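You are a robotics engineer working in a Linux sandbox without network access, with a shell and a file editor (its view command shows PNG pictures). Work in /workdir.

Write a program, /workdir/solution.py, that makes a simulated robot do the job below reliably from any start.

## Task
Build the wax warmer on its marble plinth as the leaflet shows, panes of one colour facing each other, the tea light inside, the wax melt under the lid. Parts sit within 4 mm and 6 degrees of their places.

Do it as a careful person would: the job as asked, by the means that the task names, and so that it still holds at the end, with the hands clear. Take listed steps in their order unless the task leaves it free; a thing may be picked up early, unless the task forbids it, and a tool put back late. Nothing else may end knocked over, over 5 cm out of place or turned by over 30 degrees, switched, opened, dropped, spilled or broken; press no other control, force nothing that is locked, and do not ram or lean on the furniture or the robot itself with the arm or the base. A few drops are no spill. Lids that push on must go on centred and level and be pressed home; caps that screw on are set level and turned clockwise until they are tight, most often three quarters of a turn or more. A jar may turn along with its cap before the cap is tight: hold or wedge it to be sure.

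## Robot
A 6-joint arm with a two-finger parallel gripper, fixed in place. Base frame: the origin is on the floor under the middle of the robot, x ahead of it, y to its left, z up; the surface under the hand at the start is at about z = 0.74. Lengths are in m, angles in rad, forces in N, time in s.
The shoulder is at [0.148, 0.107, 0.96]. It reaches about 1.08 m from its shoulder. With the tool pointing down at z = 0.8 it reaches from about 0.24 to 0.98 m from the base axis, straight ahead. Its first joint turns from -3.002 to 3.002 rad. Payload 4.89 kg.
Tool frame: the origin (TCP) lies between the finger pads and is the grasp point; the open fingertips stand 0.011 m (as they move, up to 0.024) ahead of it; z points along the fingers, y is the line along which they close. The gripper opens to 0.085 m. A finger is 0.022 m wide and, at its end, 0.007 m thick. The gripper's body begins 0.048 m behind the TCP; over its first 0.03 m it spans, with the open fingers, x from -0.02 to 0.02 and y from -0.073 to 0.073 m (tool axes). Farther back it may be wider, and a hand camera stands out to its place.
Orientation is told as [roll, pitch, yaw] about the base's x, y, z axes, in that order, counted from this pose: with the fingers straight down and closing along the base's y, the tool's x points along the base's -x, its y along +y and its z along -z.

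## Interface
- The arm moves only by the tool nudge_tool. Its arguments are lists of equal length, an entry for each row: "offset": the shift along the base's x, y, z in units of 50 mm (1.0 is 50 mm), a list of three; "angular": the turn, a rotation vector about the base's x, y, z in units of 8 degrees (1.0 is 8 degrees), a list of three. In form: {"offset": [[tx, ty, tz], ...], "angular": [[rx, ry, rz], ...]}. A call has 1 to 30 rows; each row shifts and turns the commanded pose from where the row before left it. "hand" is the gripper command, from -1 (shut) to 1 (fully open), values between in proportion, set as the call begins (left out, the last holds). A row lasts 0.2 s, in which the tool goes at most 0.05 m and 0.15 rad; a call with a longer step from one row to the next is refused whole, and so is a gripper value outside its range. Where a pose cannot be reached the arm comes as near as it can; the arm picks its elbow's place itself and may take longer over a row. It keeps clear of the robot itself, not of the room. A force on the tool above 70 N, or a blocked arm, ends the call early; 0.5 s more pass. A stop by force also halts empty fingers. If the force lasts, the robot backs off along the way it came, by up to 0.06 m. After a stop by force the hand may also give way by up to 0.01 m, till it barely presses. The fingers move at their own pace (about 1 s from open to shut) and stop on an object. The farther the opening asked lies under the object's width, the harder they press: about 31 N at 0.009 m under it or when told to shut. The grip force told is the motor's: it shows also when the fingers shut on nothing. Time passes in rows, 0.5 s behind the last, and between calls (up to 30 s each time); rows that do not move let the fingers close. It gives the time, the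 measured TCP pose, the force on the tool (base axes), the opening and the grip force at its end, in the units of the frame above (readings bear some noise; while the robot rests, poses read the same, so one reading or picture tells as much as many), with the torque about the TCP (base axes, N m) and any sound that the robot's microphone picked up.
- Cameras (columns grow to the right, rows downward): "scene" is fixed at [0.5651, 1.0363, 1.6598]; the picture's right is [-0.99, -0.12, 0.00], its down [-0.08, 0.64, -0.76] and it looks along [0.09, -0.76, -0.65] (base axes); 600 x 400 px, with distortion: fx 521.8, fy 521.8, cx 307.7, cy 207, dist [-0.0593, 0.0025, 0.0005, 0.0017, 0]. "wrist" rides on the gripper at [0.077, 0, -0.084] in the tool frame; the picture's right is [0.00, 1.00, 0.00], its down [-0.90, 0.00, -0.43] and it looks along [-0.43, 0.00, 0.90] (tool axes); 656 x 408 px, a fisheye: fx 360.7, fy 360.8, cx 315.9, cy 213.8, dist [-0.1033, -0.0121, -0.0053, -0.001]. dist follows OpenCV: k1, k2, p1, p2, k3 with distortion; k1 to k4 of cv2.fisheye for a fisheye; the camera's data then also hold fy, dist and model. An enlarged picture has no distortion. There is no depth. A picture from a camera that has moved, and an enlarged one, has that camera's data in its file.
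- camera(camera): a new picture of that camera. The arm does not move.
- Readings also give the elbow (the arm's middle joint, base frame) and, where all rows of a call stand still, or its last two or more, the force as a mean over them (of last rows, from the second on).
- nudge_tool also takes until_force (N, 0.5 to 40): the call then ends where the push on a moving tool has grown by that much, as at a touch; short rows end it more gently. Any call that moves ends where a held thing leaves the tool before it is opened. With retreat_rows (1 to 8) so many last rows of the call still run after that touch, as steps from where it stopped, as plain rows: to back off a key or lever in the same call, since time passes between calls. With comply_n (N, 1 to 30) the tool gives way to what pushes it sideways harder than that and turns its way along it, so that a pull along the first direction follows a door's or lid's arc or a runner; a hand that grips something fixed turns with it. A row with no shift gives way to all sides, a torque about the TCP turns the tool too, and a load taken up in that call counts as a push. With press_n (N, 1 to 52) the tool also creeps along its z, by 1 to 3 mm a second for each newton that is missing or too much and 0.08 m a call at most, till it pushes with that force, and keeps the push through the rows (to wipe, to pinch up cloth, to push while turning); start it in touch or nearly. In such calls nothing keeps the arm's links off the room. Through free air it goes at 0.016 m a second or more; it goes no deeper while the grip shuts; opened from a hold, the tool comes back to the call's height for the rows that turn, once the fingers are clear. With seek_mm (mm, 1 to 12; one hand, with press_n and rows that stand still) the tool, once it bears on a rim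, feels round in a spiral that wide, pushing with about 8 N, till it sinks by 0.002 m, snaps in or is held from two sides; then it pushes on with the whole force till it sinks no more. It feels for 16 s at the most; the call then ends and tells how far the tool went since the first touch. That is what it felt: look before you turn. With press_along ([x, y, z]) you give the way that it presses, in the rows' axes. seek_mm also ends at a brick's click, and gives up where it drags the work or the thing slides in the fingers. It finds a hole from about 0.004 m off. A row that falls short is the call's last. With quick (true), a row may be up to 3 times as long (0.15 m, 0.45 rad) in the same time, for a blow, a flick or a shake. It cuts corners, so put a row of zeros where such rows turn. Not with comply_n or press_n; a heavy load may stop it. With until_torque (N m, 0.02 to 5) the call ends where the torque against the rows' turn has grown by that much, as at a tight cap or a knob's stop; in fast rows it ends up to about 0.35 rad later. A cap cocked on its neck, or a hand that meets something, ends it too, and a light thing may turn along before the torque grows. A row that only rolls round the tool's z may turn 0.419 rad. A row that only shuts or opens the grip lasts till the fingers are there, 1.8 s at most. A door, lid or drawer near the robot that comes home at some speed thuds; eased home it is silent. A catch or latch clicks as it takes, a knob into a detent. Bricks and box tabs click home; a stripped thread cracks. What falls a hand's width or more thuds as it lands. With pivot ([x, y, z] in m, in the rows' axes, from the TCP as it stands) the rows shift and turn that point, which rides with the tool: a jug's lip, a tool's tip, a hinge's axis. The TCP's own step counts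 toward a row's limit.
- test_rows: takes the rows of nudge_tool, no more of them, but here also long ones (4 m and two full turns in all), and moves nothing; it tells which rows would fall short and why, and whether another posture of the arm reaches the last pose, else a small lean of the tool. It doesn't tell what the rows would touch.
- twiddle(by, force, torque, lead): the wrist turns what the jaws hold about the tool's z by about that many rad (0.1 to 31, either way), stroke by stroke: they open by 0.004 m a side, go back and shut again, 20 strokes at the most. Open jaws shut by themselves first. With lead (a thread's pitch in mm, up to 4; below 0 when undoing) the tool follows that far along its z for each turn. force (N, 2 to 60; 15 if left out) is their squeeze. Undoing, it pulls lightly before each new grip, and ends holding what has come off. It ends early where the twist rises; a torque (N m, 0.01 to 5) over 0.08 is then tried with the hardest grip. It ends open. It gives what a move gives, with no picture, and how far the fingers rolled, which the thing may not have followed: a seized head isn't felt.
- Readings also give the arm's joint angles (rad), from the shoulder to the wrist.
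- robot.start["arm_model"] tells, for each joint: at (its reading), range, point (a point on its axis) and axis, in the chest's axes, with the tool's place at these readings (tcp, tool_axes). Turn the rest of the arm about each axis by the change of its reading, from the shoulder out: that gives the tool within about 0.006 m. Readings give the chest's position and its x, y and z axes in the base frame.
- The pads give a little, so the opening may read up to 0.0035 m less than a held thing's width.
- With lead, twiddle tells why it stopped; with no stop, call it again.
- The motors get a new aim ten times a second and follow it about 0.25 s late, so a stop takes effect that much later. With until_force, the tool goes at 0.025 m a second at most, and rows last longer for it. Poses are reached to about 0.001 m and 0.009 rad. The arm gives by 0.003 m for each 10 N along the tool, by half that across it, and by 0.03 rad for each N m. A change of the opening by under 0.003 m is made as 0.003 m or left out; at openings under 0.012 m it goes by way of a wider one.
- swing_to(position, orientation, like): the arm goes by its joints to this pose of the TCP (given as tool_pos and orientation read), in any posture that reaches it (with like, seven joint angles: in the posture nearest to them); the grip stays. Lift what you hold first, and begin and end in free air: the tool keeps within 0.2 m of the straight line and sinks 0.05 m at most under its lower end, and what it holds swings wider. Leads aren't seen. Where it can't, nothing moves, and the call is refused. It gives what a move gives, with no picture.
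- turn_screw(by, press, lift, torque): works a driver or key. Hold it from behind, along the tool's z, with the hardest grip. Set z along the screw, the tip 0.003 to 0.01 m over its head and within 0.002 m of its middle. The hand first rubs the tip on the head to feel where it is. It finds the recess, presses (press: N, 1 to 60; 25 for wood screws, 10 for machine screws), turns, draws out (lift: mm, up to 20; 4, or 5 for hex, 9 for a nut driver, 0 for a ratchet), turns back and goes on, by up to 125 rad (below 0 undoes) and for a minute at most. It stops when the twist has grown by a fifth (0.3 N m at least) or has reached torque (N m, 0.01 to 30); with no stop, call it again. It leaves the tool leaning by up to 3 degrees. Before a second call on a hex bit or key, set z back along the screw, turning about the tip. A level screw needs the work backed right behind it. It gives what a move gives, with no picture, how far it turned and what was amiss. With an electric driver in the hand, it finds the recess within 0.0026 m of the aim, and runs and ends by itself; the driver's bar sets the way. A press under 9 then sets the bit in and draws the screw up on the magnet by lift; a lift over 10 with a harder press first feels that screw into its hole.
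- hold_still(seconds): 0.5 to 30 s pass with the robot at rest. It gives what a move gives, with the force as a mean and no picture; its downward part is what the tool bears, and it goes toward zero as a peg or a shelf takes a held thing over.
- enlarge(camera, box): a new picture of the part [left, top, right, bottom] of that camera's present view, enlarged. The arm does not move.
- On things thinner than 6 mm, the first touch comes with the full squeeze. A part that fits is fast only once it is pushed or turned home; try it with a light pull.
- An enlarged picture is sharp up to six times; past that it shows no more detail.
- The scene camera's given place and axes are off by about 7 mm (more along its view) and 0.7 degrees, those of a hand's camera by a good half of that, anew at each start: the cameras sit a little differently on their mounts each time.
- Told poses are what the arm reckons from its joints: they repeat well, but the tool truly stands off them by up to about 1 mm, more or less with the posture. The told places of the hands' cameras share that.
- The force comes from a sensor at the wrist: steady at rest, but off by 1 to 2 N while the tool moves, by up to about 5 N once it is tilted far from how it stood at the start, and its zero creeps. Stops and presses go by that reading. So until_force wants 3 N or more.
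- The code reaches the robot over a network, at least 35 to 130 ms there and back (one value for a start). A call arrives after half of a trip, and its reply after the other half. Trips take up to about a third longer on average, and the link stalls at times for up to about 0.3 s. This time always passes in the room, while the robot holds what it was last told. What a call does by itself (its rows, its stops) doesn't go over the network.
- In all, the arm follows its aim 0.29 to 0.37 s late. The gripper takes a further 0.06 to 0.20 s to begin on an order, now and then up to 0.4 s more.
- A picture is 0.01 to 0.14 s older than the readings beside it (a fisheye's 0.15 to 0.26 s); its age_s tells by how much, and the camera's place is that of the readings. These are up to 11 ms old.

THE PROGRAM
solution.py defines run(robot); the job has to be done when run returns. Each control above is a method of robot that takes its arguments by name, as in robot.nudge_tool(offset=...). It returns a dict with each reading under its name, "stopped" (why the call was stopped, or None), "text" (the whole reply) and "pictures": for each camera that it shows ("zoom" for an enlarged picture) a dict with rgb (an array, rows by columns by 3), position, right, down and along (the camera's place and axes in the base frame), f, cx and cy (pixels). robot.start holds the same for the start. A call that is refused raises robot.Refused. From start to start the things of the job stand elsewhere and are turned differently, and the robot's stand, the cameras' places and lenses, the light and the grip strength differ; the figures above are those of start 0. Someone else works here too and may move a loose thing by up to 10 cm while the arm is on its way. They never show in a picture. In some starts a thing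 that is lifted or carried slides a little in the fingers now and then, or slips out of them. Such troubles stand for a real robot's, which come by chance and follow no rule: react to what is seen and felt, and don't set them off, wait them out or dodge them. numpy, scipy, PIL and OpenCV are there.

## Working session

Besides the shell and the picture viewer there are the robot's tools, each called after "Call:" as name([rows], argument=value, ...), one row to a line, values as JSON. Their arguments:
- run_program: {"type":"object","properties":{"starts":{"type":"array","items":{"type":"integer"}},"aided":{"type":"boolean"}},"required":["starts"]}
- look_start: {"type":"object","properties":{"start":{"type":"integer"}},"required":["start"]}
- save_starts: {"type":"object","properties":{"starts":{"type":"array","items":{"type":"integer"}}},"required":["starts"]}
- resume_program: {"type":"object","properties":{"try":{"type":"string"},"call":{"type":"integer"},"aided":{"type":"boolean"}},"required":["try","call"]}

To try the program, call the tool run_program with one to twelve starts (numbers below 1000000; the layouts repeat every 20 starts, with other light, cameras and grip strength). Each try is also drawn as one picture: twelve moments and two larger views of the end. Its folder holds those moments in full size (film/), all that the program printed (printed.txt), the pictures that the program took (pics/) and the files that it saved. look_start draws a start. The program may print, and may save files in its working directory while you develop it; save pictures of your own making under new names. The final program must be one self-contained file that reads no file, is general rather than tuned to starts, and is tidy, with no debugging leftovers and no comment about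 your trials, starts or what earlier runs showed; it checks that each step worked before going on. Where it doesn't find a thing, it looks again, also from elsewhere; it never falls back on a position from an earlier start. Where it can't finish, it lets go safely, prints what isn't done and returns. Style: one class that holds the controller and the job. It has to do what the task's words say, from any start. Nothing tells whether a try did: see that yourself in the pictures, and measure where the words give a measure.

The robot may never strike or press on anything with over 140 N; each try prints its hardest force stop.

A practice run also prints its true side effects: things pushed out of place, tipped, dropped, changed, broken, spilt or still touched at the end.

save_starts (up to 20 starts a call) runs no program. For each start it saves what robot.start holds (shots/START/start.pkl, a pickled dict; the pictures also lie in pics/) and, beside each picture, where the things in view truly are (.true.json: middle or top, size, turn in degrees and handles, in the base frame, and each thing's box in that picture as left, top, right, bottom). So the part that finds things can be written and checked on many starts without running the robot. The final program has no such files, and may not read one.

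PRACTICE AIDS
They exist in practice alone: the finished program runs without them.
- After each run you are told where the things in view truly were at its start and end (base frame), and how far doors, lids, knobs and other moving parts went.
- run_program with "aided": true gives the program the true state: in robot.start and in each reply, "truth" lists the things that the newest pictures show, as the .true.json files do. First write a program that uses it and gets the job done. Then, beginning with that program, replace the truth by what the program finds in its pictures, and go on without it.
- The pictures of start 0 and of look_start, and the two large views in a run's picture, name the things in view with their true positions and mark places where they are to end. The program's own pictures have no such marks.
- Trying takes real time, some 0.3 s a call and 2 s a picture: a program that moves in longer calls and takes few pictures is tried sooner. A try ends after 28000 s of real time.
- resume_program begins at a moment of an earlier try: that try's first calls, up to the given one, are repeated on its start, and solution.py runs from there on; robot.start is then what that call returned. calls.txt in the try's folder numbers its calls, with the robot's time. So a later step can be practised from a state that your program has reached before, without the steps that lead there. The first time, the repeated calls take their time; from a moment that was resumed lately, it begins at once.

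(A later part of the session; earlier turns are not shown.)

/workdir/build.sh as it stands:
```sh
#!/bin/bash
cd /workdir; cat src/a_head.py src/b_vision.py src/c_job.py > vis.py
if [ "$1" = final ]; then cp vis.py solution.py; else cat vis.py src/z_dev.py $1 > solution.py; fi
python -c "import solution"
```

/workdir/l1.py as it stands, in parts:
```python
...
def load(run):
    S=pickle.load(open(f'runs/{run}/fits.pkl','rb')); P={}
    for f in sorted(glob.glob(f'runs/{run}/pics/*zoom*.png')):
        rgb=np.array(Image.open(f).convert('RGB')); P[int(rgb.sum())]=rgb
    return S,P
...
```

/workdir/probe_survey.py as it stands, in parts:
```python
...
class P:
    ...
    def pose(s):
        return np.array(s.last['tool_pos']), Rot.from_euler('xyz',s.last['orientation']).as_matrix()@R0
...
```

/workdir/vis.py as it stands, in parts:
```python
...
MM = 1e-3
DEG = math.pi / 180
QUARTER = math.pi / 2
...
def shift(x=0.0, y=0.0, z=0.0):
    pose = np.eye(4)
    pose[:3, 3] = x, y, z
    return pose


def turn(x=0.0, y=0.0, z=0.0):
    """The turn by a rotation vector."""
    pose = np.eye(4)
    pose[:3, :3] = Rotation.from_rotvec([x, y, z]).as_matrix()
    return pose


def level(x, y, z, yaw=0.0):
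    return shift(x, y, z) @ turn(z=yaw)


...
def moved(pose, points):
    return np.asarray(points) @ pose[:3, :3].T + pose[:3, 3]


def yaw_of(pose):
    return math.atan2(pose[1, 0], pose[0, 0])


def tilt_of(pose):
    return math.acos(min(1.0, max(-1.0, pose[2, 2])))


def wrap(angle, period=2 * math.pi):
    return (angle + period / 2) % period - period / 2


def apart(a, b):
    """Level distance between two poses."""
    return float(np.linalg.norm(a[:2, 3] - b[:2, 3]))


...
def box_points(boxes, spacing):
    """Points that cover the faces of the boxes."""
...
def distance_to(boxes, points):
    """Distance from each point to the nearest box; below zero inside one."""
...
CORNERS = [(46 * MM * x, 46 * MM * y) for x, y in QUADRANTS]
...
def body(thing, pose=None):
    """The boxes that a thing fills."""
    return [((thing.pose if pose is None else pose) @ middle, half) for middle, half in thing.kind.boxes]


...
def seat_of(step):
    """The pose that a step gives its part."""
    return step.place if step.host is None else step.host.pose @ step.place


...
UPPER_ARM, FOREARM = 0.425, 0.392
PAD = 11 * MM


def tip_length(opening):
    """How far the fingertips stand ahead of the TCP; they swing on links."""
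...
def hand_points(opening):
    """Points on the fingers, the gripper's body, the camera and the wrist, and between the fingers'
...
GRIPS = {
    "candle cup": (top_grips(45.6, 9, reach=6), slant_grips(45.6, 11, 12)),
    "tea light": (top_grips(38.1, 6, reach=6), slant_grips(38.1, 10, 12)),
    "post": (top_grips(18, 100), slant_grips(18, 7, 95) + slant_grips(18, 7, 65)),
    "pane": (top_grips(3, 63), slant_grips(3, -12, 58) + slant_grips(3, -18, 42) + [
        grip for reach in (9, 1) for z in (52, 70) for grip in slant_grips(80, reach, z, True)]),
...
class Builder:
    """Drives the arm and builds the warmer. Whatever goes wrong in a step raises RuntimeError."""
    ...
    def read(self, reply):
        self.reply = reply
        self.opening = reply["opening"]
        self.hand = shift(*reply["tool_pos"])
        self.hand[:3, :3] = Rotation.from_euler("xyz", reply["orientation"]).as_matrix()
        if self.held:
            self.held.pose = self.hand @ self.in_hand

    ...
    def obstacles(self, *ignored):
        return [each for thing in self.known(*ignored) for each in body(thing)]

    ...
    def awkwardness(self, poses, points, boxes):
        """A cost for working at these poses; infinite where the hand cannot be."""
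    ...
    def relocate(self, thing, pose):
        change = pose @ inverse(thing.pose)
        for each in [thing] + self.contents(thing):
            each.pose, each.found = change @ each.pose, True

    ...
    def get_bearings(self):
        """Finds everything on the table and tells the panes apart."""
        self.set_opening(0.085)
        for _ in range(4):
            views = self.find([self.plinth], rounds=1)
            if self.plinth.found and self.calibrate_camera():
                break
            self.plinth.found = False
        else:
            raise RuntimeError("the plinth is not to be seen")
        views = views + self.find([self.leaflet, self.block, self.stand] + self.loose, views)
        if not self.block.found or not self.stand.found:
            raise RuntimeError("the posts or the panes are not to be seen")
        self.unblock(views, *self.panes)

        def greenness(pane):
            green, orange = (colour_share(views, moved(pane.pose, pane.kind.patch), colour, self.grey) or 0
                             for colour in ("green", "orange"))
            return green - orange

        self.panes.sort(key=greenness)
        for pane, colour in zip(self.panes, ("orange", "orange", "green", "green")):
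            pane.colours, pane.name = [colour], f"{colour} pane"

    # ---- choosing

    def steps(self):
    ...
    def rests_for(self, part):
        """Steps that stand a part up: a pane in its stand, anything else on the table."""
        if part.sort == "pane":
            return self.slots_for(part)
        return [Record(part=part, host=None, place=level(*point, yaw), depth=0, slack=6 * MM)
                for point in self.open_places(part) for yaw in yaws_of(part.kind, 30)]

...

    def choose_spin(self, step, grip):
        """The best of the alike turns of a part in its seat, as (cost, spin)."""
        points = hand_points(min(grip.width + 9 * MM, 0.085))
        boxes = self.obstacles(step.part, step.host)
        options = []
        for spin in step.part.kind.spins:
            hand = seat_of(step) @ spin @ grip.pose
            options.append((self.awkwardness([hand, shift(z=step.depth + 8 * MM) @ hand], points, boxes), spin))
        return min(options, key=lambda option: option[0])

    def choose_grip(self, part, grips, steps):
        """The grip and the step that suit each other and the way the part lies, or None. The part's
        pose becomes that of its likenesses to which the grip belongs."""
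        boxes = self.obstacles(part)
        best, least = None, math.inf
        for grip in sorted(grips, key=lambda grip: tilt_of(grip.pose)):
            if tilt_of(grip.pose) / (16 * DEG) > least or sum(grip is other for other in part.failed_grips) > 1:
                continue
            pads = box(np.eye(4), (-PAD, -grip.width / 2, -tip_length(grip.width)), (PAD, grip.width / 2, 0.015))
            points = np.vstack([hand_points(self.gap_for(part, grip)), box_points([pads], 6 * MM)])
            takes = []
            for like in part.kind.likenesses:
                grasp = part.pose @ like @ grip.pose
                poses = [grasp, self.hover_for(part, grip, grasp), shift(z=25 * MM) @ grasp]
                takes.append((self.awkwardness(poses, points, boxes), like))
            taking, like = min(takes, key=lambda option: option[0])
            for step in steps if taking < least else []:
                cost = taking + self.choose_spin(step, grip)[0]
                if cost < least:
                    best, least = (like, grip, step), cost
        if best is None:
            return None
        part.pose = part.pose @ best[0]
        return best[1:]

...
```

View /workdir/pics/leaf.png

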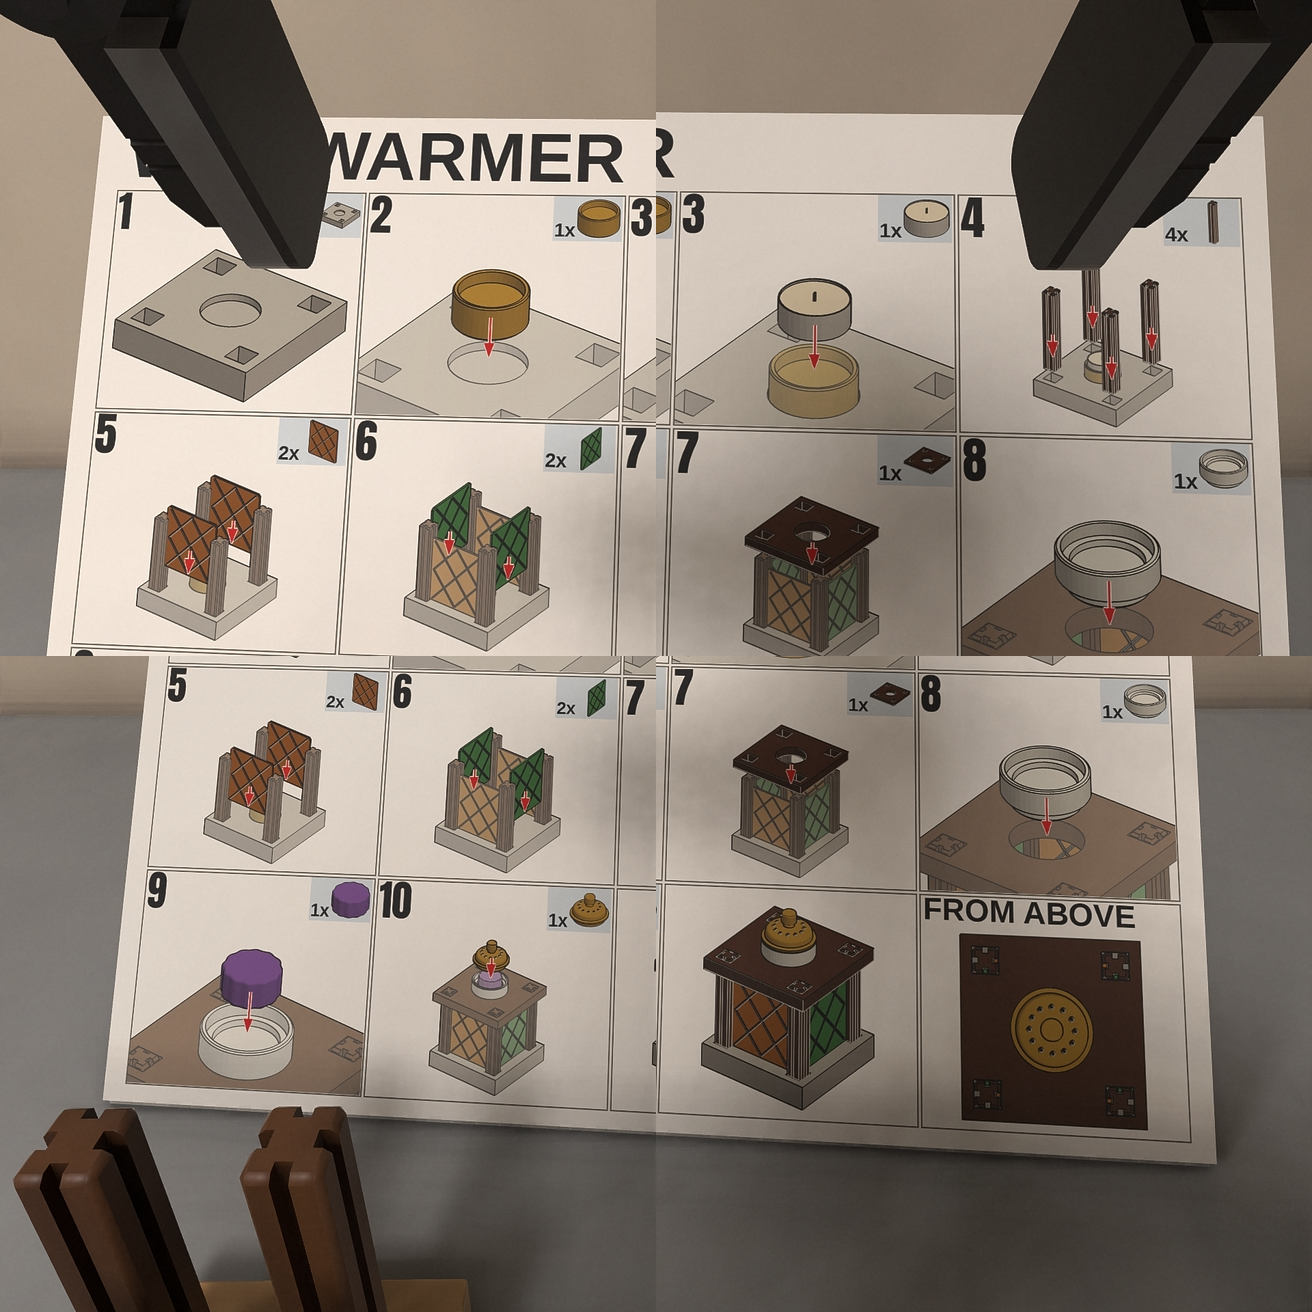

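```bash
cd /workdir && cp old/src_033/a_head.py src/a_head.py && python - <<'E'
import re
p='src/a_head.py'; s=open(p).read()
s=s.replace('''PAD = 11 * MM

''','''PAD = 11 * MM
THROAT = np.vstack([np.linspace((x, 0, 0.012), (x, 0, 0.048), 18) for x in (-0.02, 0, 0.02)])

''',1)
open(p,'w').write(s)
p='src/c_job.py'; s=open(p).read()
old=s[s.index('    def choose_spin'):s.index('    def choose_grip')]
new='''    def choose_spin(self, step, grip):
        """The best of the alike turns of a part in its seat, as (cost, spin). A neighbour that stands in
        the gripper's throat, between the fingers' links, may jam there."""
        points = hand_points(min(grip.width + 9 * MM, 0.085))
        boxes = self.obstacles(step.part, step.host)
        options = []
        for spin in step.part.kind.spins:
            hand = seat_of(step) @ spin @ grip.pose
            cost = self.awkwardness([hand, shift(z=step.depth + 8 * MM) @ hand], points, boxes)
            jams = grip.edgewise and distance_to(boxes, moved(hand, THROAT)).min() < 2 * MM
            options.append((cost + 10 * jams, spin))
        return min(options, key=lambda option: option[0])

'''
s=s.replace(old,new)
s=s.replace('''            pane.colours, pane.name = [colour], f"{colour} pane"
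''','''            pane.colours, pane.name = [colour], f"{colour} pane"
        # The outer pane goes first, which leaves an end slot free for standing a fallen pane up in.
        self.panes[:2] = sorted(self.panes[:2], key=lambda pane: -apart(pane.pose, self.stand.pose))
''')
open(p,'w').write(s)
E
./build.sh && cat > g3.py <<'E'
import pickle,sys,glob,json,numpy as np
import vis
from vis import *
class R: start=pickle.load(open('shots/0/start.pkl','rb'))
def scene(k):
    t=json.load(open(f'shots/{k}/pics/000_scene.true.json')); t=t if isinstance(t,list) else t['things']
    b=Builder(R); T={x['name']:x for x in t}
    def at(n): x=[v for m,v in T.items() if n in m][0]; return level(*x['centre'][:2],.74,x['yaw']*DEG)
    b.relocate(b.plinth,at('plinth')); b.relocate(b.block,at('block')); b.relocate(b.stand,at('stand'))
    b.relocate(b.leaflet,level(1.01,-.078,.74,0))
    for th,n in zip(b.loose,('frame',None,None,'melt','dish','lid')):
        if n:
            try: b.relocate(th,at(n))
            except IndexError: pass
    for post,c in zip(b.posts,CORNERS): post.host=b.plinth; post.pose=b.plinth.pose@shift(*c,.008)
    b.rim=np.vstack([np.linspace((.25,-.7,.74),(.25,.6,.74),60)])
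    O=np.array([x['centre'][:2] for x in t if x['name']=='orange pane'])
    b.orange=[i for i,p in enumerate(b.panes) if np.linalg.norm(O-p.pose[:2,3],axis=1).min()<.01]
    return b
rng=np.random.default_rng(1)
for k in range(20):
    out=[]
    for j in range(5):
        b=scene(k); i=[i for i in b.orange if i in(0,3)][0]; part=b.panes[i]; part.host=None
        while True:
            part.pose=level(rng.uniform(.45,.9),rng.uniform(-.4,.3),.7415,rng.uniform(-3.14,3.14))@turn(x=QUARTER)@shift(z=-.044)
            if distance_to(b.obstacles(part),box_points(body(part),.01)).min()>.02: break
        u,sl=GRIPS['pane']; c=b.choose_grip(part,u+sl,b.rests_for(part))
        out.append('-' if c is None else '%d/%d/%d c%.0f'%(c[0].width*1000,round(math.degrees(tilt_of(c[0].pose))),c[0].tips[2]*1000,b.choose_spin(c[1],c[0])[0]))
    print(k,b.orange,(b.stand.pose[:2,3]*1000).round(),round(yaw_of(b.stand.pose)/DEG),out)
E
python g3.py
```

```text
Traceback (most recent call last):
  File "/workdir/g3.py", line 24, in <module>
    b=scene(k); i=[i for i in b.orange if i in(0,3)][0]; part=b.panes[i]; part.host=None
  File "/workdir/g3.py", line 9, in scene
    b.relocate(b.plinth,at('plinth')); b.relocate(b.block,at('block')); b.relocate(b.stand,at('stand'))
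                                                          ~~^^^^^^^^^
  File "/workdir/g3.py", line 8, in at
    def at(n): x=[v for m,v in T.items() if n in m][0]; return level(*x['centre'][:2],.74,x['yaw']*DEG)
                 ~~~~~~~~~~~~~~~~~~~~~~~~~~~~~~~~~~^^^
IndexError: list index out of range
```

```bash
cd /workdir && python - <<'E'
import json
t=json.load(open('shots/0/pics/000_scene.true.json')); t=t if isinstance(t,list) else t['things']
for x in t: print(x['name'],x['centre'],x['size'],x['yaw'])
E
```

```text
marble plinth [0.599, -0.003, 0.754] [0.128, 0.128, 0.028] -107.0
grooved post [0.799, 0.057, 0.81] [0.018, 0.018, 0.124] -96.0
grooved post [0.794, 0.009, 0.81] [0.018, 0.018, 0.124] -96.0
grooved post [0.847, 0.052, 0.81] [0.018, 0.018, 0.124] -96.0
grooved post [0.842, 0.004, 0.81] [0.018, 0.018, 0.124] -96.0
orange pane [0.727, -0.133, 0.792] [0.08, 0.003, 0.088] -6.0
green pane [0.723, -0.173, 0.792] [0.08, 0.003, 0.088] -6.0
orange pane [0.718, -0.213, 0.792] [0.08, 0.003, 0.088] -6.0
green pane [0.714, -0.253, 0.792] [0.08, 0.003, 0.088] -6.0
top frame [0.796, 0.243, 0.747] [0.128, 0.128, 0.014] 0.0
candle cup [0.841, -0.182, 0.751] [0.046, 0.046, 0.023] -55.0
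cream tea light [0.608, -0.326, 0.747] [0.038, 0.038, 0.015] -103.0
melting dish [0.772, -0.363, 0.753] [0.058, 0.058, 0.026] 82.0
wax melt [0.845, -0.475, 0.749] [0.038, 0.038, 0.019] -151.0
pierced lid [0.772, 0.398, 0.759] [0.058, 0.058, 0.038] 169.0
pane stand [0.72, -0.193, 0.753] [0.1, 0.16, 0.026] -6.0
```

```bash
cd /workdir && python - <<'E'
s=open('g3.py').read()
s=s.replace("b.relocate(b.block,at('block')); b.relocate(b.stand,at('stand'))","""P=[x for x in t if 'post' in x['name'] and 'block' not in x['name']]; Q=[x for x in t if x['name'].endswith('pane')]
    b.relocate(b.block,level(*np.mean([x['centre'][:2] for x in P],0),.74,P[0]['yaw']*DEG)); b.relocate(b.stand,level(*np.mean([x['centre'][:2] for x in Q],0),.74,wrap(Q[0]['yaw']*DEG,math.pi)))""").replace("b.relocate(b.plinth,at('plinth')); P=","b.relocate(b.plinth,at('plinth')); P=")
open('g3.py','w').write(s)
E
python g3.py
```

```text
0 [1, 3] [ 720. -193.] -6 ['80/52/70 c4', '80/52/52 c4', '80/52/70 c4', '80/52/52 c4', '80/52/52 c4']
1 [1, 3] [ 717. -249.] -12 ['80/60/70 c17', '80/28/70 c13', '80/60/70 c17', '80/52/70 c16', '80/60/70 c17']
2 [1, 3] [537. -90.] -14 ['80/60/52 c4', '-', '80/60/52 c4', '80/60/52 c4', '80/60/52 c4']
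3 [1, 3] [ 541. -310.] 30 ['80/36/70 c4', '80/60/70 c17', '80/36/70 c4', '80/36/70 c4', '-']
4 [1, 3] [ 497. -172.] -18 ['80/52/52 c3', '80/52/52 c3', '80/52/52 c3', '80/52/52 c3', '80/52/70 c4']
5 [1, 3] [ 766. -332.] 29 ['80/44/52 c6', '80/60/52 c7', '80/44/52 c6', '80/44/52 c6', '80/52/52 c7']
6 [1, 3] [ 744. -345.] 6 ['80/28/70 c13', '80/52/70 c16', '80/36/70 c15', '80/52/70 c16', '80/36/70 c15']
7 [1, 3] [ 618. -188.] -7 ['80/28/70 c13', '-', '80/60/70 c17', '80/36/70 c15', '80/60/70 c17']
8 [1, 3] [ 714. -331.] -1 ['80/28/70 c5', '80/36/70 c15', '80/28/70 c5', '80/28/70 c5', '80/28/70 c5']
9 [1, 3] [ 695. -296.] 17 ['80/60/70 c17', '-', '80/28/70 c13', '80/28/70 c13', '80/28/70 c13']
10 [1, 3] [ 582. -291.] -4 ['80/44/70 c16', '80/60/70 c17', '80/28/70 c4', '80/60/70 c17', '80/60/70 c17']
11 [1, 3] [ 550. -262.] -32 ['80/52/52 c4', '80/52/52 c3', '80/52/52 c3', '80/60/70 c4', '-']
12 [1, 3] [ 626. -164.] 19 ['80/44/52 c3', '80/44/70 c3', '80/28/52 c2', '80/52/52 c4', '80/44/52 c3']
13 [1, 3] [ 629. -296.] 14 ['80/60/52 c4', '80/52/52 c4', '-', '80/52/52 c4', '-']
14 [1, 3] [ 670. -243.] -8 ['80/52/70 c5', '-', '80/52/52 c5', '80/36/70 c3', '-']
15 [1, 3] [ 712. -275.] -1 ['80/28/70 c13', '80/36/70 c15', '80/36/70 c15', '80/28/70 c13', '80/36/70 c15']
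16 [1, 3] [ 688. -368.] -14 ['80/44/52 c16', '80/52/70 c16', '80/44/52 c16', '80/60/70 c17', '80/28/70 c5']
17 [1, 3] [ 675. -166.] 8 ['80/44/52 c3', '80/52/52 c4', '80/44/52 c3', '80/28/70 c2', '80/52/70 c3']
18 [1, 3] [ 652. -196.] 13 ['80/44/52 c3', '80/52/70 c5', '80/28/52 c2', '80/44/52 c3', '80/44/52 c3']
19 [1, 3] [ 628. -135.] -32 ['80/52/52 c4', '80/60/52 c4', '80/60/52 c4', '80/52/52 c3', '80/52/52 c3']
```

```bash
cd /workdir && python - <<'E'
p='src/a_head.py'; s=open(p).read()
s=s.replace('''THROAT = np.vstack([np.linspace((x, 0, 0.012), (x, 0, 0.048), 18) for x in (-0.02, 0, 0.02)])
''','''THROAT = np.array([(x, 0, z) for z in range(0, 49, 3) for x in range(-20, 21, 3) if abs(x) < 12 or z > 26]) * MM
''',1)
open(p,'w').write(s)
p='src/c_job.py'; s=open(p).read()
s=s.replace("""A neighbour that stands in
        the gripper's throat, between the fingers' links, may jam there.""","""A neighbour that comes
        into the throat between the wide open fingers may jam there.""")
open(p,'w').write(s)
E
./build.sh && python g3.py; for f in src/p3.py src/p4.py src/p5.py src/p6.py; do echo "#### $f"; cat $f; done
```

```text
0 [1, 3] [ 720. -193.] -6 ['80/52/70 c4', '80/52/52 c4', '80/52/70 c4', '80/52/52 c4', '80/52/52 c4']
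1 [1, 3] [ 717. -249.] -12 ['80/60/70 c17', '80/28/70 c3', '80/60/70 c17', '80/52/70 c16', '80/60/70 c17']
2 [1, 3] [537. -90.] -14 ['80/60/52 c4', '-', '80/60/52 c4', '80/60/52 c4', '80/60/52 c4']
3 [1, 3] [ 541. -310.] 30 ['80/36/70 c4', '80/60/70 c17', '80/36/70 c4', '80/36/70 c4', '-']
4 [1, 3] [ 497. -172.] -18 ['80/52/52 c3', '80/52/52 c3', '80/52/52 c3', '80/52/52 c3', '80/52/70 c4']
5 [1, 3] [ 766. -332.] 29 ['80/28/70 c3', '80/60/52 c7', '80/44/52 c6', '80/44/52 c6', '80/52/52 c7']
6 [1, 3] [ 744. -345.] 6 ['80/28/70 c3', '80/52/70 c16', '80/36/70 c5', '80/36/70 c5', '80/36/70 c5']
7 [1, 3] [ 618. -188.] -7 ['80/28/70 c3', '-', '80/36/70 c5', '80/36/70 c5', '80/36/70 c5']
8 [1, 3] [ 714. -331.] -1 ['80/28/70 c3', '80/36/70 c5', '80/36/70 c5', '80/28/70 c3', '80/28/70 c3']
9 [1, 3] [ 695. -296.] 17 ['80/60/70 c17', '-', '80/28/70 c3', '80/28/70 c3', '80/28/70 c3']
10 [1, 3] [ 582. -291.] -4 ['80/44/70 c16', '80/60/70 c17', '80/36/70 c5', '80/60/70 c17', '80/60/70 c17']
11 [1, 3] [ 550. -262.] -32 ['80/52/52 c4', '80/52/52 c3', '80/52/52 c3', '80/60/70 c4', '-']
12 [1, 3] [ 626. -164.] 19 ['80/44/52 c3', '80/44/70 c3', '80/28/52 c2', '80/52/52 c4', '80/44/52 c3']
13 [1, 3] [ 629. -296.] 14 ['80/60/52 c4', '80/52/52 c4', '-', '80/52/52 c4', '-']
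14 [1, 3] [ 670. -243.] -8 ['80/52/70 c5', '-', '80/52/52 c5', '80/36/70 c3', '-']
15 [1, 3] [ 712. -275.] -1 ['80/28/70 c3', '80/36/70 c5', '80/36/70 c5', '80/28/70 c3', '80/36/70 c5']
16 [1, 3] [ 688. -368.] -14 ['80/36/70 c5', '80/52/70 c16', '80/44/52 c16', '80/60/70 c17', '80/28/70 c3']
17 [1, 3] [ 675. -166.] 8 ['80/44/52 c3', '80/52/52 c4', '80/44/52 c3', '80/28/70 c2', '80/52/70 c3']
18 [1, 3] [ 652. -196.] 13 ['80/44/52 c3', '80/52/70 c5', '80/28/52 c2', '80/44/52 c3', '80/44/52 c3']
19 [1, 3] [ 628. -135.] -32 ['80/52/52 c4', '80/60/52 c4', '80/60/52 c4', '80/52/52 c3', '80/52/52 c3']
#### src/p3.py

# ---- probe: practise the recovery by letting go of parts in mid-carry
DROP_P=0.45
RNG=[None]; TODO=set(); TRUTH=[]
_work0=Builder.work
def _work(self):
    RNG[0]=np.random.default_rng(int(abs(self.robot.start['pictures']['wrist']['rgb'].astype(int).sum()))%100000)
    for t in self.loose+self.posts+self.panes:
        if RNG[0].random()<DROP_P: TODO.add(id(t))
    _work0(self)
Builder.work=_work
_travel0=Builder.travel
def _travel(self,goal):
    if not self.held or id(self.held) not in TODO: return _travel0(self,goal)
    part=self.held; TODO.discard(id(part))
    got=[]; n0=len(LOG)
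    self.send=lambda steps,rest=0,**o: got.extend(steps)
    try: _travel0(self,goal)
    finally: del self.send
    del LOG[n0:]
    n=int(RNG[0].integers(0,max(1,len(got)-3)))
    if n: self.send(got[:n])
    self.send(got[n:n+2],hand=float(2*(self.grip.width+8*MM)/0.085-1))
    note('DROP',part.name,n,len(got),six(self.hand))
    self.send([],rest=4,hand=float(max(-1,2*(self.grip.width-12*MM)/0.085-1)))
    raise RuntimeError('drop did not happen')
Builder.travel=_travel
_search0=Builder.search; _around0=Builder.look_around; CLOSE=[]
def _around(self,point,size):
    v=_around0(self,point,size); CLOSE.append((point,v)); note('  around',(point*1000).round(),len(v)); return v
Builder.look_around=_around
def slim(v): return Record(**{k:x for k,x in vars(v).items() if k not in('fields','image','smooth_rgb')})
NS=[0]
def _search(self,step,views):
    del CLOSE[:]; part=step.part; was=part.pose.copy()
    key=part.name.split()[-1]
    truth=self.robot.camera(camera='scene').get('truth',[])
    try: _search0(self,step,views)
    finally:
        truth=truth+self.robot.camera(camera='wrist').get('truth',[])
        c={tuple(t['centre']):(t['tilt'],t['yaw']) for t in truth if part.name in t['name'] or (key in('post','lid') and t['name'].endswith(key))}
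        note('TRUTH',part.name,c)
        pickle.dump(dict(name=part.name,k=[i for i,s in enumerate(self.steps()) if s.part is part][0],was=was,truth=c,views=[slim(v) for v in views],close=[(p,[slim(v) for v in vs]) for p,vs in CLOSE],grey=self.grey,
            things=[(t.name,t.pose.copy(),t.found and t is not part,t.colours) for t in self.things],result=part.pose if part.found else None),open('search%02d.pkl'%NS[0],'wb')); NS[0]+=1
Builder.search=_search
#### src/p4.py

# ---- probe: only some sorts are dropped; the run goes on after a failure
SORTS=('pane',); ONLY=('post','pane')
def _work(self):
    RNG[0]=np.random.default_rng(int(abs(self.robot.start['pictures']['wrist']['rgb'].astype(int).sum()))%100000)
    for t in self.loose+self.posts+self.panes:
        if t.sort in SORTS: TODO.add(id(t))
    self.get_bearings()
    for step in self.steps():
        if step.part.sort not in ONLY: continue
        try:
            self.install(step); step.part.fitted=True
            if step.part.sort in SORTS: print('OK',step.part.name)
        except RuntimeError as e:
            print('FAILED',e)
            if self.held: break
    self.withdraw()
Builder.work=_work
#### src/p5.py

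# ---- probe: capture range of the wiggle
def _work(self):
    self.get_bearings()
    steps=self.steps()
    for step in steps[2:6]:
        self.install(step); step.part.fitted=True
    step=steps[6]; part=step.part
    grip,goal=self.approach(step); self.take(part,grip)
    spin=self.choose_spin(step,grip)[1]; seat=seat_of(step)@spin
    self.travel(shift(z=step.depth+25*MM)@seat@inverse(self.in_hand))
    site=moved(seat,spots(35,step.depth/MM)[:,:3])
    view=self.picture(np.vstack([box_points(body(part),30*MM),site])); self.measure_hold(view); self.measure_site(view,step)
    seat=seat_of(step)@spin
    for name,ways,stride in (('now',(1.8,-1.8,0),2),('3/2',(3,-3,0),2),('3/1',(3,-3,0),1),('4/1.5',(4,-4,0),1.5)):
        out=[]
        for off in (-3.5,-2.5,-1.5,0,1.5,2.5,3.5):
            def hand_at(h,s=0.0): return shift(z=h)@seat@shift(y=s+off*MM)@inverse(self.in_hand)
            self.settle(hand_at(step.depth+2.5*MM),self.in_hand[:3,3])
            e=step.depth-10*MM
            if self.feel(hand_at(e),4): out.append('%+.1f:top'%off)
            else:
                self.glide(*(hand_at(e,w*MM) for w in ways),stride=stride*MM)
                self.glide(hand_at(e,-off*MM),stride=1*MM) if False else None
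                self.feel(hand_at(55*MM),5,stride=4*MM)
                T=self.robot.camera(camera='scene')['truth']; T=T['things'] if isinstance(T,dict) else T
                res=[]
                for t in T:
                    if t['name']=='grooved post':
                        p=moved(inverse(seat),t['centre'])*1e3
                        if abs(p[1])<20: res.append((round(abs(p[0])-46,1),t['tilt']))
                out.append('%+.1f:%s'%(off,'/'.join('%.0f'%a for a,b in res)))
            self.glide(hand_at(step.depth+8*MM),stride=8*MM)
        print(name,' '.join(out))
    self.put(step)
Builder.work=_work
#### src/p6.py

# ---- probe: the first insertion of each pane is made off the groove with no wiggle
DONE=set(); _lower=Builder.lower; _glide=Builder.glide; MUTE=[False]
def glide(self,*g,**k):
    if MUTE[0] and len(g)==3: return
    return _glide(self,*g,**k)
def lower(self,step,seat):
    if step.part.sort=='pane' and id(step.part) not in DONE:
        k=len(DONE); DONE.add(id(step.part)); MUTE[0]=True
        off=[shift(y=2.2*MM),shift(y=1.5*MM)@turn(z=2*DEG),shift(y=-2.2*MM),shift(y=-1.5*MM)@turn(z=2*DEG)][k]
        try: return _lower(self,step,seat@off)
        finally: MUTE[0]=False
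    return _lower(self,step,seat)
Builder.lower=lower; Builder.glide=glide
_pl=Builder.post_leans
def post_leans(self):
    r=_pl(self); T=self.reply.get('truth'); T=self.robot.camera(camera='wrist')['truth']; T=T['things'] if isinstance(T,dict) else T
    print('leans',r,[t['tilt'] for t in T if t['name']=='grooved post']); return r
Builder.post_leans=post_leans
def _work(self):
    self.get_bearings()
    for step in self.steps()[2:11]:
        self.install(step); step.part.fitted=True
Builder.work=_work
```

```bash
cd /workdir && ./build.sh "src/p3.py src/p4.py" && tail -5 solution.py
```

```text
        except RuntimeError as e:
            print('FAILED',e)
            if self.held: break
    self.withdraw()
Builder.work=_work
```

Call:
run_program(starts=[21,26,29,20], aided=true)

```text
start 21: the program ran to its end; ended at 973 s after 457 calls; force stops 0; side effects: ww pane2 was dropped, not set down; ww pane1 was dropped, not set down; ww pane0 was dropped, not set down; picture: runs/034_start21/film.png
truly, at the start (base frame, m): marble plinth middle [0.811, -0.029, 0.754], turned 96.0 degrees; grooved post middle [0.548, 0.081, 0.81], turned -73.0 degrees; grooved post middle [0.562, 0.035, 0.81], turned -73.0 degrees; grooved post middle [0.594, 0.095, 0.81], turned -73.0 degrees; grooved post middle [0.608, 0.049, 0.81], turned -73.0 degrees; orange pane middle [0.73, -0.19, 0.792], turned -12.0 degrees; green pane middle [0.722, -0.229, 0.792], turned -12.0 degrees; orange pane middle [0.714, -0.268, 0.792], turned -12.0 degrees; green pane middle [0.706, -0.308, 0.792], turned -12.0 degrees; top frame middle [0.639, 0.272, 0.747], turned 36.0 degrees; candle cup middle [0.579, -0.062, 0.751], turned -78.0 degrees; cream tea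 light middle [0.547, -0.301, 0.747], turned -10.0 degrees; melting dish middle [0.443, -0.107, 0.753], turned -3.0 degrees; wax melt middle [0.714, -0.456, 0.749], turned -170.0 degrees; pierced lid middle [0.61, 0.458, 0.759], turned -76.0 degrees; post block middle [0.578, 0.065, 0.755], turned -73.0 degrees
truly, at the end (base frame, m): marble plinth middle [0.811, -0.029, 0.754], turned 96.0 degrees; grooved post middle [0.759, 0.012, 0.81], turned 6.0 degrees; grooved post middle [0.77, -0.079, 0.81], turned -84.0 degrees; grooved post middle [0.852, 0.022, 0.81], turned -85.0 degrees; grooved post middle [0.861, -0.069, 0.81], turned -83.0 degrees; orange pane middle [0.804, 0.017, 0.812], turned -174.0 degrees; green pane middle [0.856, -0.024, 0.812], turned -84.0 degrees; orange pane middle [0.815, -0.074, 0.812], turned 6.0 degrees; green pane middle [0.765, -0.032, 0.812], turned -83.0 degrees; top frame middle [0.639, 0.272, 0.747], turned 36.0 degrees; candle cup middle [0.579, -0.062, 0.751], turned -78.0 degrees; cream tea light middle [0.547, -0.301, 0.747], turned -10.0 degrees; melting dish middle [0.443, -0.107, 0.753], turned -3.0 degrees; wax melt middle [0.714, -0.456, 0.749], turned -170.0 degrees; pierced lid middle [0.61, 0.458, 0.759], turned -76.0 degrees; post block middle [0.578, 0.065, 0.755], turned -73.0 degrees
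Trying again: the orange pane has left the fingers.
Trying again: the hand cannot get at the orange pane.
OK orange pane
Trying again: the orange pane has left the fingers.
OK orange pane
Trying again: the green pane has left the fingers.
OK green pane
Trying again: the green pane has left the fingers.
Trying again: the hand cannot get at the green pane.
Trying again: the hand cannot get at the green pane.
OK green pane

start 26: the program ran to its end; ended at 804 s after 392 calls; force stops 0; side effects: none; picture: runs/034_start26/film.png
truly, at the start (base frame, m): marble plinth middle [0.772, -0.16, 0.754], turned -93.0 degrees; grooved post middle [0.594, -0.054, 0.81], turned -122.0 degrees; grooved post middle [0.569, -0.095, 0.81], turned -122.0 degrees; grooved post middle [0.635, -0.079, 0.81], turned -122.0 degrees; grooved post middle [0.61, -0.12, 0.81], turned -122.0 degrees; orange pane middle [0.738, -0.285, 0.792], turned 6.0 degrees; green pane middle [0.742, -0.325, 0.792], turned 6.0 degrees; orange pane middle [0.746, -0.365, 0.792], turned 6.0 degrees; green pane middle [0.75, -0.405, 0.792], turned 6.0 degrees; top frame middle [0.576, 0.133, 0.747], turned -158.0 degrees; candle cup middle [0.889, -0.322, 0.751], turned 9.0 degrees; cream tea light middle [0.701, -0.636, 0.747], turned 171.0 degrees; melting dish middle [0.569, -0.503, 0.753], turned 5.0 degrees; wax melt middle [0.622, -0.376, 0.749], turned -90.0 degrees; pierced lid middle [0.721, 0.302, 0.759], turned -14.0 degrees; post block middle [0.602, -0.087, 0.755], turned -122.0 degrees
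truly, at the end (base frame, m): marble plinth middle [0.772, -0.16, 0.754], turned -93.0 degrees; grooved post middle [0.73, -0.111, 0.81], turned 178.0 degrees; grooved post middle [0.724, -0.203, 0.81], turned -93.0 degrees; grooved post middle [0.821, -0.117, 0.81], turned -94.0 degrees; grooved post middle [0.816, -0.208, 0.81], turned -94.0 degrees; orange pane middle [0.775, -0.114, 0.812], turned -3.0 degrees; green pane middle [0.819, -0.162, 0.812], turned 87.0 degrees; orange pane middle [0.77, -0.206, 0.812], turned -3.0 degrees; green pane middle [0.727, -0.156, 0.812], turned 86.0 degrees; top frame middle [0.576, 0.133, 0.747], turned -158.0 degrees; candle cup middle [0.889, -0.322, 0.751], turned 9.0 degrees; cream tea light middle [0.701, -0.636, 0.747], turned 171.0 degrees; melting dish middle [0.569, -0.503, 0.753], turned 5.0 degrees; wax melt middle [0.622, -0.376, 0.749], turned -90.0 degrees; pierced lid middle [0.721, 0.302, 0.759], turned -14.0 degrees; post block middle [0.602, -0.087, 0.755], turned -122.0 degrees
Trying again: the orange pane has left the fingers.
OK orange pane
Trying again: the orange pane has left the fingers.
Trying again: the orange pane is not where it was.
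OK orange pane
Trying again: the green pane has left the fingers.
OK green pane
Trying again: the green pane has left the fingers.
OK green pane

start 29: the program ran to its end; ended at 848 s after 385 calls; force stops 0; side effects: ww pane3 was dropped, not set down; ww pane1 was dropped, not set down; ww pane2 was dropped, not set down; picture: runs/034_start29/film.png
truly, at the start (base frame, m): marble plinth middle [0.641, -0.099, 0.754], turned 173.0 degrees; grooved post middle [0.596, 0.079, 0.81], turned -90.0 degrees; grooved post middle [0.596, 0.031, 0.81], turned -90.0 degrees; grooved post middle [0.644, 0.079, 0.81], turned -90.0 degrees; grooved post middle [0.644, 0.031, 0.81], turned -90.0 degrees; orange pane middle [0.677, -0.239, 0.792], turned 17.0 degrees; green pane middle [0.689, -0.277, 0.792], turned 17.0 degrees; orange pane middle [0.701, -0.315, 0.792], turned 17.0 degrees; green pane middle [0.713, -0.353, 0.792], turned 17.0 degrees; top frame middle [0.777, 0.138, 0.747], turned -11.0 degrees; candle cup middle [0.513, -0.342, 0.751], turned -135.0 degrees; cream tea light middle [0.619, -0.607, 0.747], turned -105.0 degrees; melting dish middle [0.703, -0.492, 0.753], turned 21.0 degrees; wax melt middle [0.562, -0.442, 0.749], turned -131.0 degrees; pierced lid middle [0.542, 0.158, 0.759], turned -176.0 degrees; post block middle [0.62, 0.055, 0.755], turned -90.0 degrees
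truly, at the end (base frame, m): marble plinth middle [0.641, -0.099, 0.754], turned 173.0 degrees; grooved post middle [0.6, -0.048, 0.81], turned 173.0 degrees; grooved post middle [0.589, -0.139, 0.81], turned -98.0 degrees; grooved post middle [0.692, -0.059, 0.81], turned -97.0 degrees; grooved post middle [0.681, -0.15, 0.81], turned -97.0 degrees; orange pane middle [0.646, -0.054, 0.812], turned -7.0 degrees; green pane middle [0.595, -0.094, 0.812], turned 83.0 degrees; orange pane middle [0.635, -0.145, 0.812], turned 173.0 degrees; green pane middle [0.687, -0.105, 0.812], turned -97.0 degrees; top frame middle [0.777, 0.138, 0.747], turned -11.0 degrees; candle cup middle [0.513, -0.342, 0.751], turned -135.0 degrees; cream tea light middle [0.619, -0.607, 0.747], turned -105.0 degrees; melting dish middle [0.703, -0.492, 0.753], turned 21.0 degrees; wax melt middle [0.562, -0.442, 0.749], turned -131.0 degrees; pierced lid middle [0.542, 0.158, 0.759], turned -176.0 degrees; post block middle [0.62, 0.055, 0.755], turned -90.0 degrees
Trying again: the orange pane has left the fingers.
OK orange pane
Trying again: the orange pane has left the fingers.
Trying again: the hand cannot get at the orange pane.
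OK orange pane
Trying again: the green pane has left the fingers.
OK green pane
Trying again: the green pane has left the fingers.
OK green pane

start 20: the program ran to its end; ended at 777 s after 381 calls; force stops 0; side effects: none; picture: runs/034_start20/film.png
truly, at the start (base frame, m): marble plinth middle [0.599, -0.003, 0.754], turned -107.0 degrees; grooved post middle [0.799, 0.057, 0.81], turned -96.0 degrees; grooved post middle [0.794, 0.009, 0.81], turned -96.0 degrees; grooved post middle [0.847, 0.052, 0.81], turned -96.0 degrees; grooved post middle [0.842, 0.004, 0.81], turned -96.0 degrees; orange pane middle [0.727, -0.133, 0.792], turned -6.0 degrees; green pane middle [0.723, -0.173, 0.792], turned -6.0 degrees; orange pane middle [0.718, -0.213, 0.792], turned -6.0 degrees; green pane middle [0.714, -0.253, 0.792], turned -6.0 degrees; top frame middle [0.796, 0.243, 0.747], turned 0.0 degrees; candle cup middle [0.841, -0.182, 0.751], turned -55.0 degrees; cream tea light middle [0.608, -0.326, 0.747], turned -103.0 degrees; melting dish middle [0.772, -0.363, 0.753], turned 82.0 degrees; wax melt middle [0.845, -0.475, 0.749], turned -151.0 degrees; pierced lid middle [0.772, 0.398, 0.759], turned 169.0 degrees; pane stand middle [0.72, -0.193, 0.753], turned -6.0 degrees
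truly, at the end (base frame, m): marble plinth middle [0.599, -0.003, 0.754], turned -107.0 degrees; grooved post middle [0.569, 0.054, 0.81], turned 165.0 degrees; grooved post middle [0.542, -0.033, 0.81], turned -108.0 degrees; grooved post middle [0.657, 0.027, 0.81], turned -106.0 degrees; grooved post middle [0.63, -0.061, 0.81], turned -107.0 degrees; orange pane middle [0.612, 0.041, 0.812], turned -17.0 degrees; green pane middle [0.644, -0.018, 0.812], turned 73.0 degrees; orange pane middle [0.585, -0.047, 0.812], turned -17.0 degrees; green pane middle [0.556, 0.01, 0.812], turned 73.0 degrees; top frame middle [0.796, 0.243, 0.747], turned 0.0 degrees; candle cup middle [0.841, -0.182, 0.751], turned -55.0 degrees; cream tea light middle [0.608, -0.326, 0.747], turned -103.0 degrees; melting dish middle [0.772, -0.363, 0.753], turned 82.0 degrees; wax melt middle [0.845, -0.475, 0.749], turned -151.0 degrees; pierced lid middle [0.772, 0.398, 0.759], turned 169.0 degrees; pane stand middle [0.721, -0.193, 0.753], turned -4.0 degrees
Trying again: the orange pane has left the fingers.
OK orange pane
Trying again: the orange pane has left the fingers.
Trying again: the orange pane has left the fingers.
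OK orange pane
Trying again: the green pane has left the fingers.
OK green pane
Trying again: the green pane has left the fingers.
OK green pane
```

```bash
cd /workdir && for d in runs/034_start*; do echo "== $d"; grep -E "RAISES|lower .*False|is_seated.*False|set_down|drag_clear|Traceback|spot .*False|choose_grip.*stand" $d/log.txt | grep -v "left the fingers" | cut -c1-140; done; ./build.sh final; awk 'length>120' solution.py; python -m pyflakes solution.py 2>&1 | head; grep -n "#" solution.py; wc solution.py
```

```text
== runs/034_start20
 120.8   lower post False cpu 0.0
 132.9   lower post False cpu 0.0
 560.2   choose_grip green pane (0.08, [0.0, 15.9, 61.3, -34.4, 34.4, 85.1], 'pane stand') cpu 0.8
== runs/034_start21
 241.5 drag_clear orange pane
 272.5 approach RAISES the hand cannot get at the orange pane
 306.4   choose_grip orange pane (0.08, [0.0, 15.7, 76.5, -46.7, 46.7, 80.9], 'pane stand') cpu 0.5
 464.4   choose_grip orange pane (0.08, [0.0, 16.0, 78.0, -40.6, 40.6, 83.2], 'pane stand') cpu 0.5
 736.9 drag_clear green pane
 766.5 approach RAISES the hand cannot get at the green pane
 801.3 drag_clear green pane
 832.5 approach RAISES the hand cannot get at the green pane
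 868.7   choose_grip green pane (0.08, [0.0, 16.0, 60.0, -40.6, 40.6, 83.2], 'pane stand') cpu 0.9
== runs/034_start26
 375.5   choose_grip orange pane (0.08, [0.0, 13.1, 82.5, -12.6, 12.6, 89.4], 'pane stand') cpu 0.8
 397.5   spot orange pane (False, [747.4, -356.6, 765.9, 2.4, -40.7, -169.5]) cpu 0.0
 397.5 approach RAISES the orange pane is not where it was
 431.7   choose_grip orange pane (0.08, [0.0, 14.8, 81.4, -22.0, 22.0, 88.0], 'pane stand') cpu 0.7
 701.0   choose_grip green pane (0.08, [0.0, 16.0, 78.0, -40.6, 40.6, 83.2], 'pane stand') cpu 0.3
== runs/034_start29
 372.5 drag_clear orange pane
 406.1 approach RAISES the hand cannot get at the orange pane
 441.9   choose_grip orange pane (0.08, [0.0, 15.7, 76.5, -46.7, 46.7, 80.9], 'pane stand') cpu 0.8
 726.7   choose_grip green pane (0.08, [0.0, 15.1, 56.9, -52.8, 52.8, 78.3], 'pane stand') cpu 0.8
python3.13: No module named pyflakes
26:# ---------------------------------------------------------------- geometry
112:# ------------------------------------------------------------ edge models
113:# An edge model has a row for each point on an edge: the point, the edge's
114:# direction, the normals of the two faces that meet there, and whether the edge
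115:# also shows as a crease when both faces are seen. Sizes are given in mm, and a
116:# face by its normal's angle from z: 0 a top, 90 an outer and -90 an inner wall.
213:# --------------------------------------------------------------- the parts
224:# Colours are log(R / G) and log(G / B) against the grey of the table: a middle and its leeway.
347:# ------------------------------------------------------------ arm and hand
348:# The hand's frame lies in the TCP. With the fingers straight down, z is up, y is
349:# the line along which they close, and the camera sits on the -x side.
423:# For each part the grips to build it in with, and those that only serve to stand it up again.
459:# ------------------------------------------------------------------ vision
460:# A view is a picture with its camera's pose and lens, and the boxes that stand
461:# in the way of the camera: the fingers, their load and other things.
848:# ----------------------------------------------------------------- the job
879:    # ---- moving
946:    # ---- keeping clear
1017:    # ---- seeing
1238:        # The outer pane goes first, which leaves an end slot free for standing a fallen pane up in.
1241:    # ---- choosing
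1330:    # ---- handling
1476:            # A wiggle draws a leaning post's groove over the pane's edge.
1485:        # A round part drops the last bit, where the fingertips meet the rim of its seat.
 1622 10289 81925 solution.py
```

```bash
cd /workdir && awk '$1>=95 && $1<=150' runs/034_start20/log.txt | cut -c1-220; python - <<'E'
import ast,re
src=open('solution.py').read(); t=ast.parse(src)
names=[n.name for n in ast.walk(t) if isinstance(n,(ast.FunctionDef,ast.ClassDef))]
names+=[x.id for n in t.body if isinstance(n,ast.Assign) for tg in n.targets for x in ast.walk(tg) if isinstance(x,ast.Name)]
names+=[a.asname or a.name for n in t.body if isinstance(n,(ast.Import,ast.ImportFrom)) for a in n.names]
print([n for n in names if len(re.findall(r'\b'+n+r'\b',src))<2])
E
```

```text
  96.7   settle [-0.3, -0.5, 0.1, 0.1, 0.2, -0.3] cpu 0.0
 100.0   feel (False, 'left', [0.1, -1.0, -0.6], 'F', [-0.2, 0.5, 0.0], [-0.06, -0.01, 0.01]) cpu 0.0
 102.0   set_opening (0.006, 0.018, 31.0) cpu 0.0
 104.7   feel (False, 'left', [0.1, -0.6, -0.3], 'F', [0.3, 0.0, -0.4], [0.01, 0.07, 0.0]) cpu 0.0
 104.7 put post
 108.7   travel [630.9, -59.6, 916.5, 0.2, 0.1, -16.9] cpu 0.1
 108.7   fit#22 792 [8, 1, 22, 1, 1, 1] d [-0.9, 0.5, -1.3, 0.1, 0.4, 0.2] q 0.79 n 349
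 108.7   fit#23 792 [12, 1, 22, 1, 20, 1] d [-0.9, 0.5, -1.3, 0.1, 0.4, 0.2] q 0.79 n 349
 108.7   fit#24 792 [2.0, 1.0, 0.0, 1.0, 0.5, 1.0] d [0.5, 0.3, 0.0, -0.1, -0.9, 0.2] q 0.78 n 348
 108.7   measure_hold (None, [0.5, 0.3, -124.0, -0.1, -0.9, 0.2]) cpu 0.7
 108.7   fit#25 562 [4.0, 4.0, 0.0, 0.0, 0.0, 1.5] d [-0.0, -0.4, -0.0, -0.0, 0.0, -0.0] q 0.91 n 100
 114.2   settle [-0.1, -0.8, 0.2, -0.2, -0.2, -0.2] cpu 0.0
 118.3   feel (True, 'left', [-0.8, 0.1, 6.7], 'F', [-0.9, 0.1, 0.3], [0.03, -0.06, 0.02]) cpu 0.0
 120.8   lower post False cpu 0.0
 122.1   travel [632.3, -61.6, 916.6, -0.0, 0.7, -17.3] cpu 0.0
 122.1   fit#26 792 [8, 1, 22, 1, 1, 1] d [-0.0, 0.3, -1.6, 0.0, 0.6, -0.2] q 0.81 n 345
 122.1   fit#27 792 [12, 1, 22, 1, 20, 1] d [-0.0, 0.3, -1.6, 0.0, 0.6, -0.2] q 0.81 n 345
 122.1   fit#28 792 [2.0, 1.0, 0.0, 1.0, 0.5, 1.0] d [-0.4, 0.4, 0.0, 0.0, 0.2, 0.0] q 0.81 n 344
 122.1   measure_hold (None, [0.1, 0.7, -124.0, -0.0, -0.7, 0.2]) cpu 0.8
 122.1   fit#29 562 [4.0, 4.0, 0.0, 0.0, 0.0, 1.5] d [-0.1, 0.2, 0.0, -0.0, 0.0, 0.1] q 0.89 n 105
 126.3   settle [-0.2, -0.2, 0.2, 0.0, 0.2, 0.4] cpu 0.0
 130.4   feel (True, 'left', [-0.2, 0.2, 6.6], 'F', [-0.6, 0.3, 1.0], [0.0, 0.05, 0.01]) cpu 0.0
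 132.9   lower post False cpu 0.0
 134.2   travel [632.0, -61.1, 917.2, -0.2, 0.7, -17.2] cpu 0.0
 134.2   fit#30 792 [8, 1, 22, 1, 1, 1] d [0.8, -0.4, -2.1, -0.1, 0.5, -0.1] q 0.78 n 346
 134.2   fit#31 792 [12, 1, 22, 1, 20, 1] d [0.8, -0.4, -2.1, -0.1, 0.5, -0.2] q 0.78 n 347
 134.2   measure_hold (None, [0.9, 0.3, -126.1, -0.1, -0.1, 0.1]) cpu 0.6
 134.2   fit#32 562 [4.0, 4.0, 0.0, 0.0, 0.0, 1.5] d [0.1, -0.2, -0.0, -0.0, 0.0, -0.0] q 0.92 n 100
 139.6   settle [0.6, -0.0, -0.2, 0.0, -0.3, 0.1] cpu 0.0
 144.1   feel (True, 'left', [-0.0, 0.3, 4.7], 'F', [-0.5, 0.5, 0.2], [-0.05, 0.02, 0.01]) cpu 0.0
 144.1   lower post True cpu 0.0
 145.9   set_opening (0.027, 0.0274, 0.0) cpu 0.0
 148.4   fit#33 792 [3, 3, 4, 4, 4, 4] d [-0.2, 0.5, 0.4, -0.0, 0.2, 0.1] q 0.87 n 336
 148.4   is_seated post True cpu 0.4
 148.4 install post
 148.4 approach post
 148.4   choose_grip post (0.018, [0.0, 0.0, 124.5, 0.0, 0.0, 0.0], 'plinth') cpu 0.0
['__init__']
```

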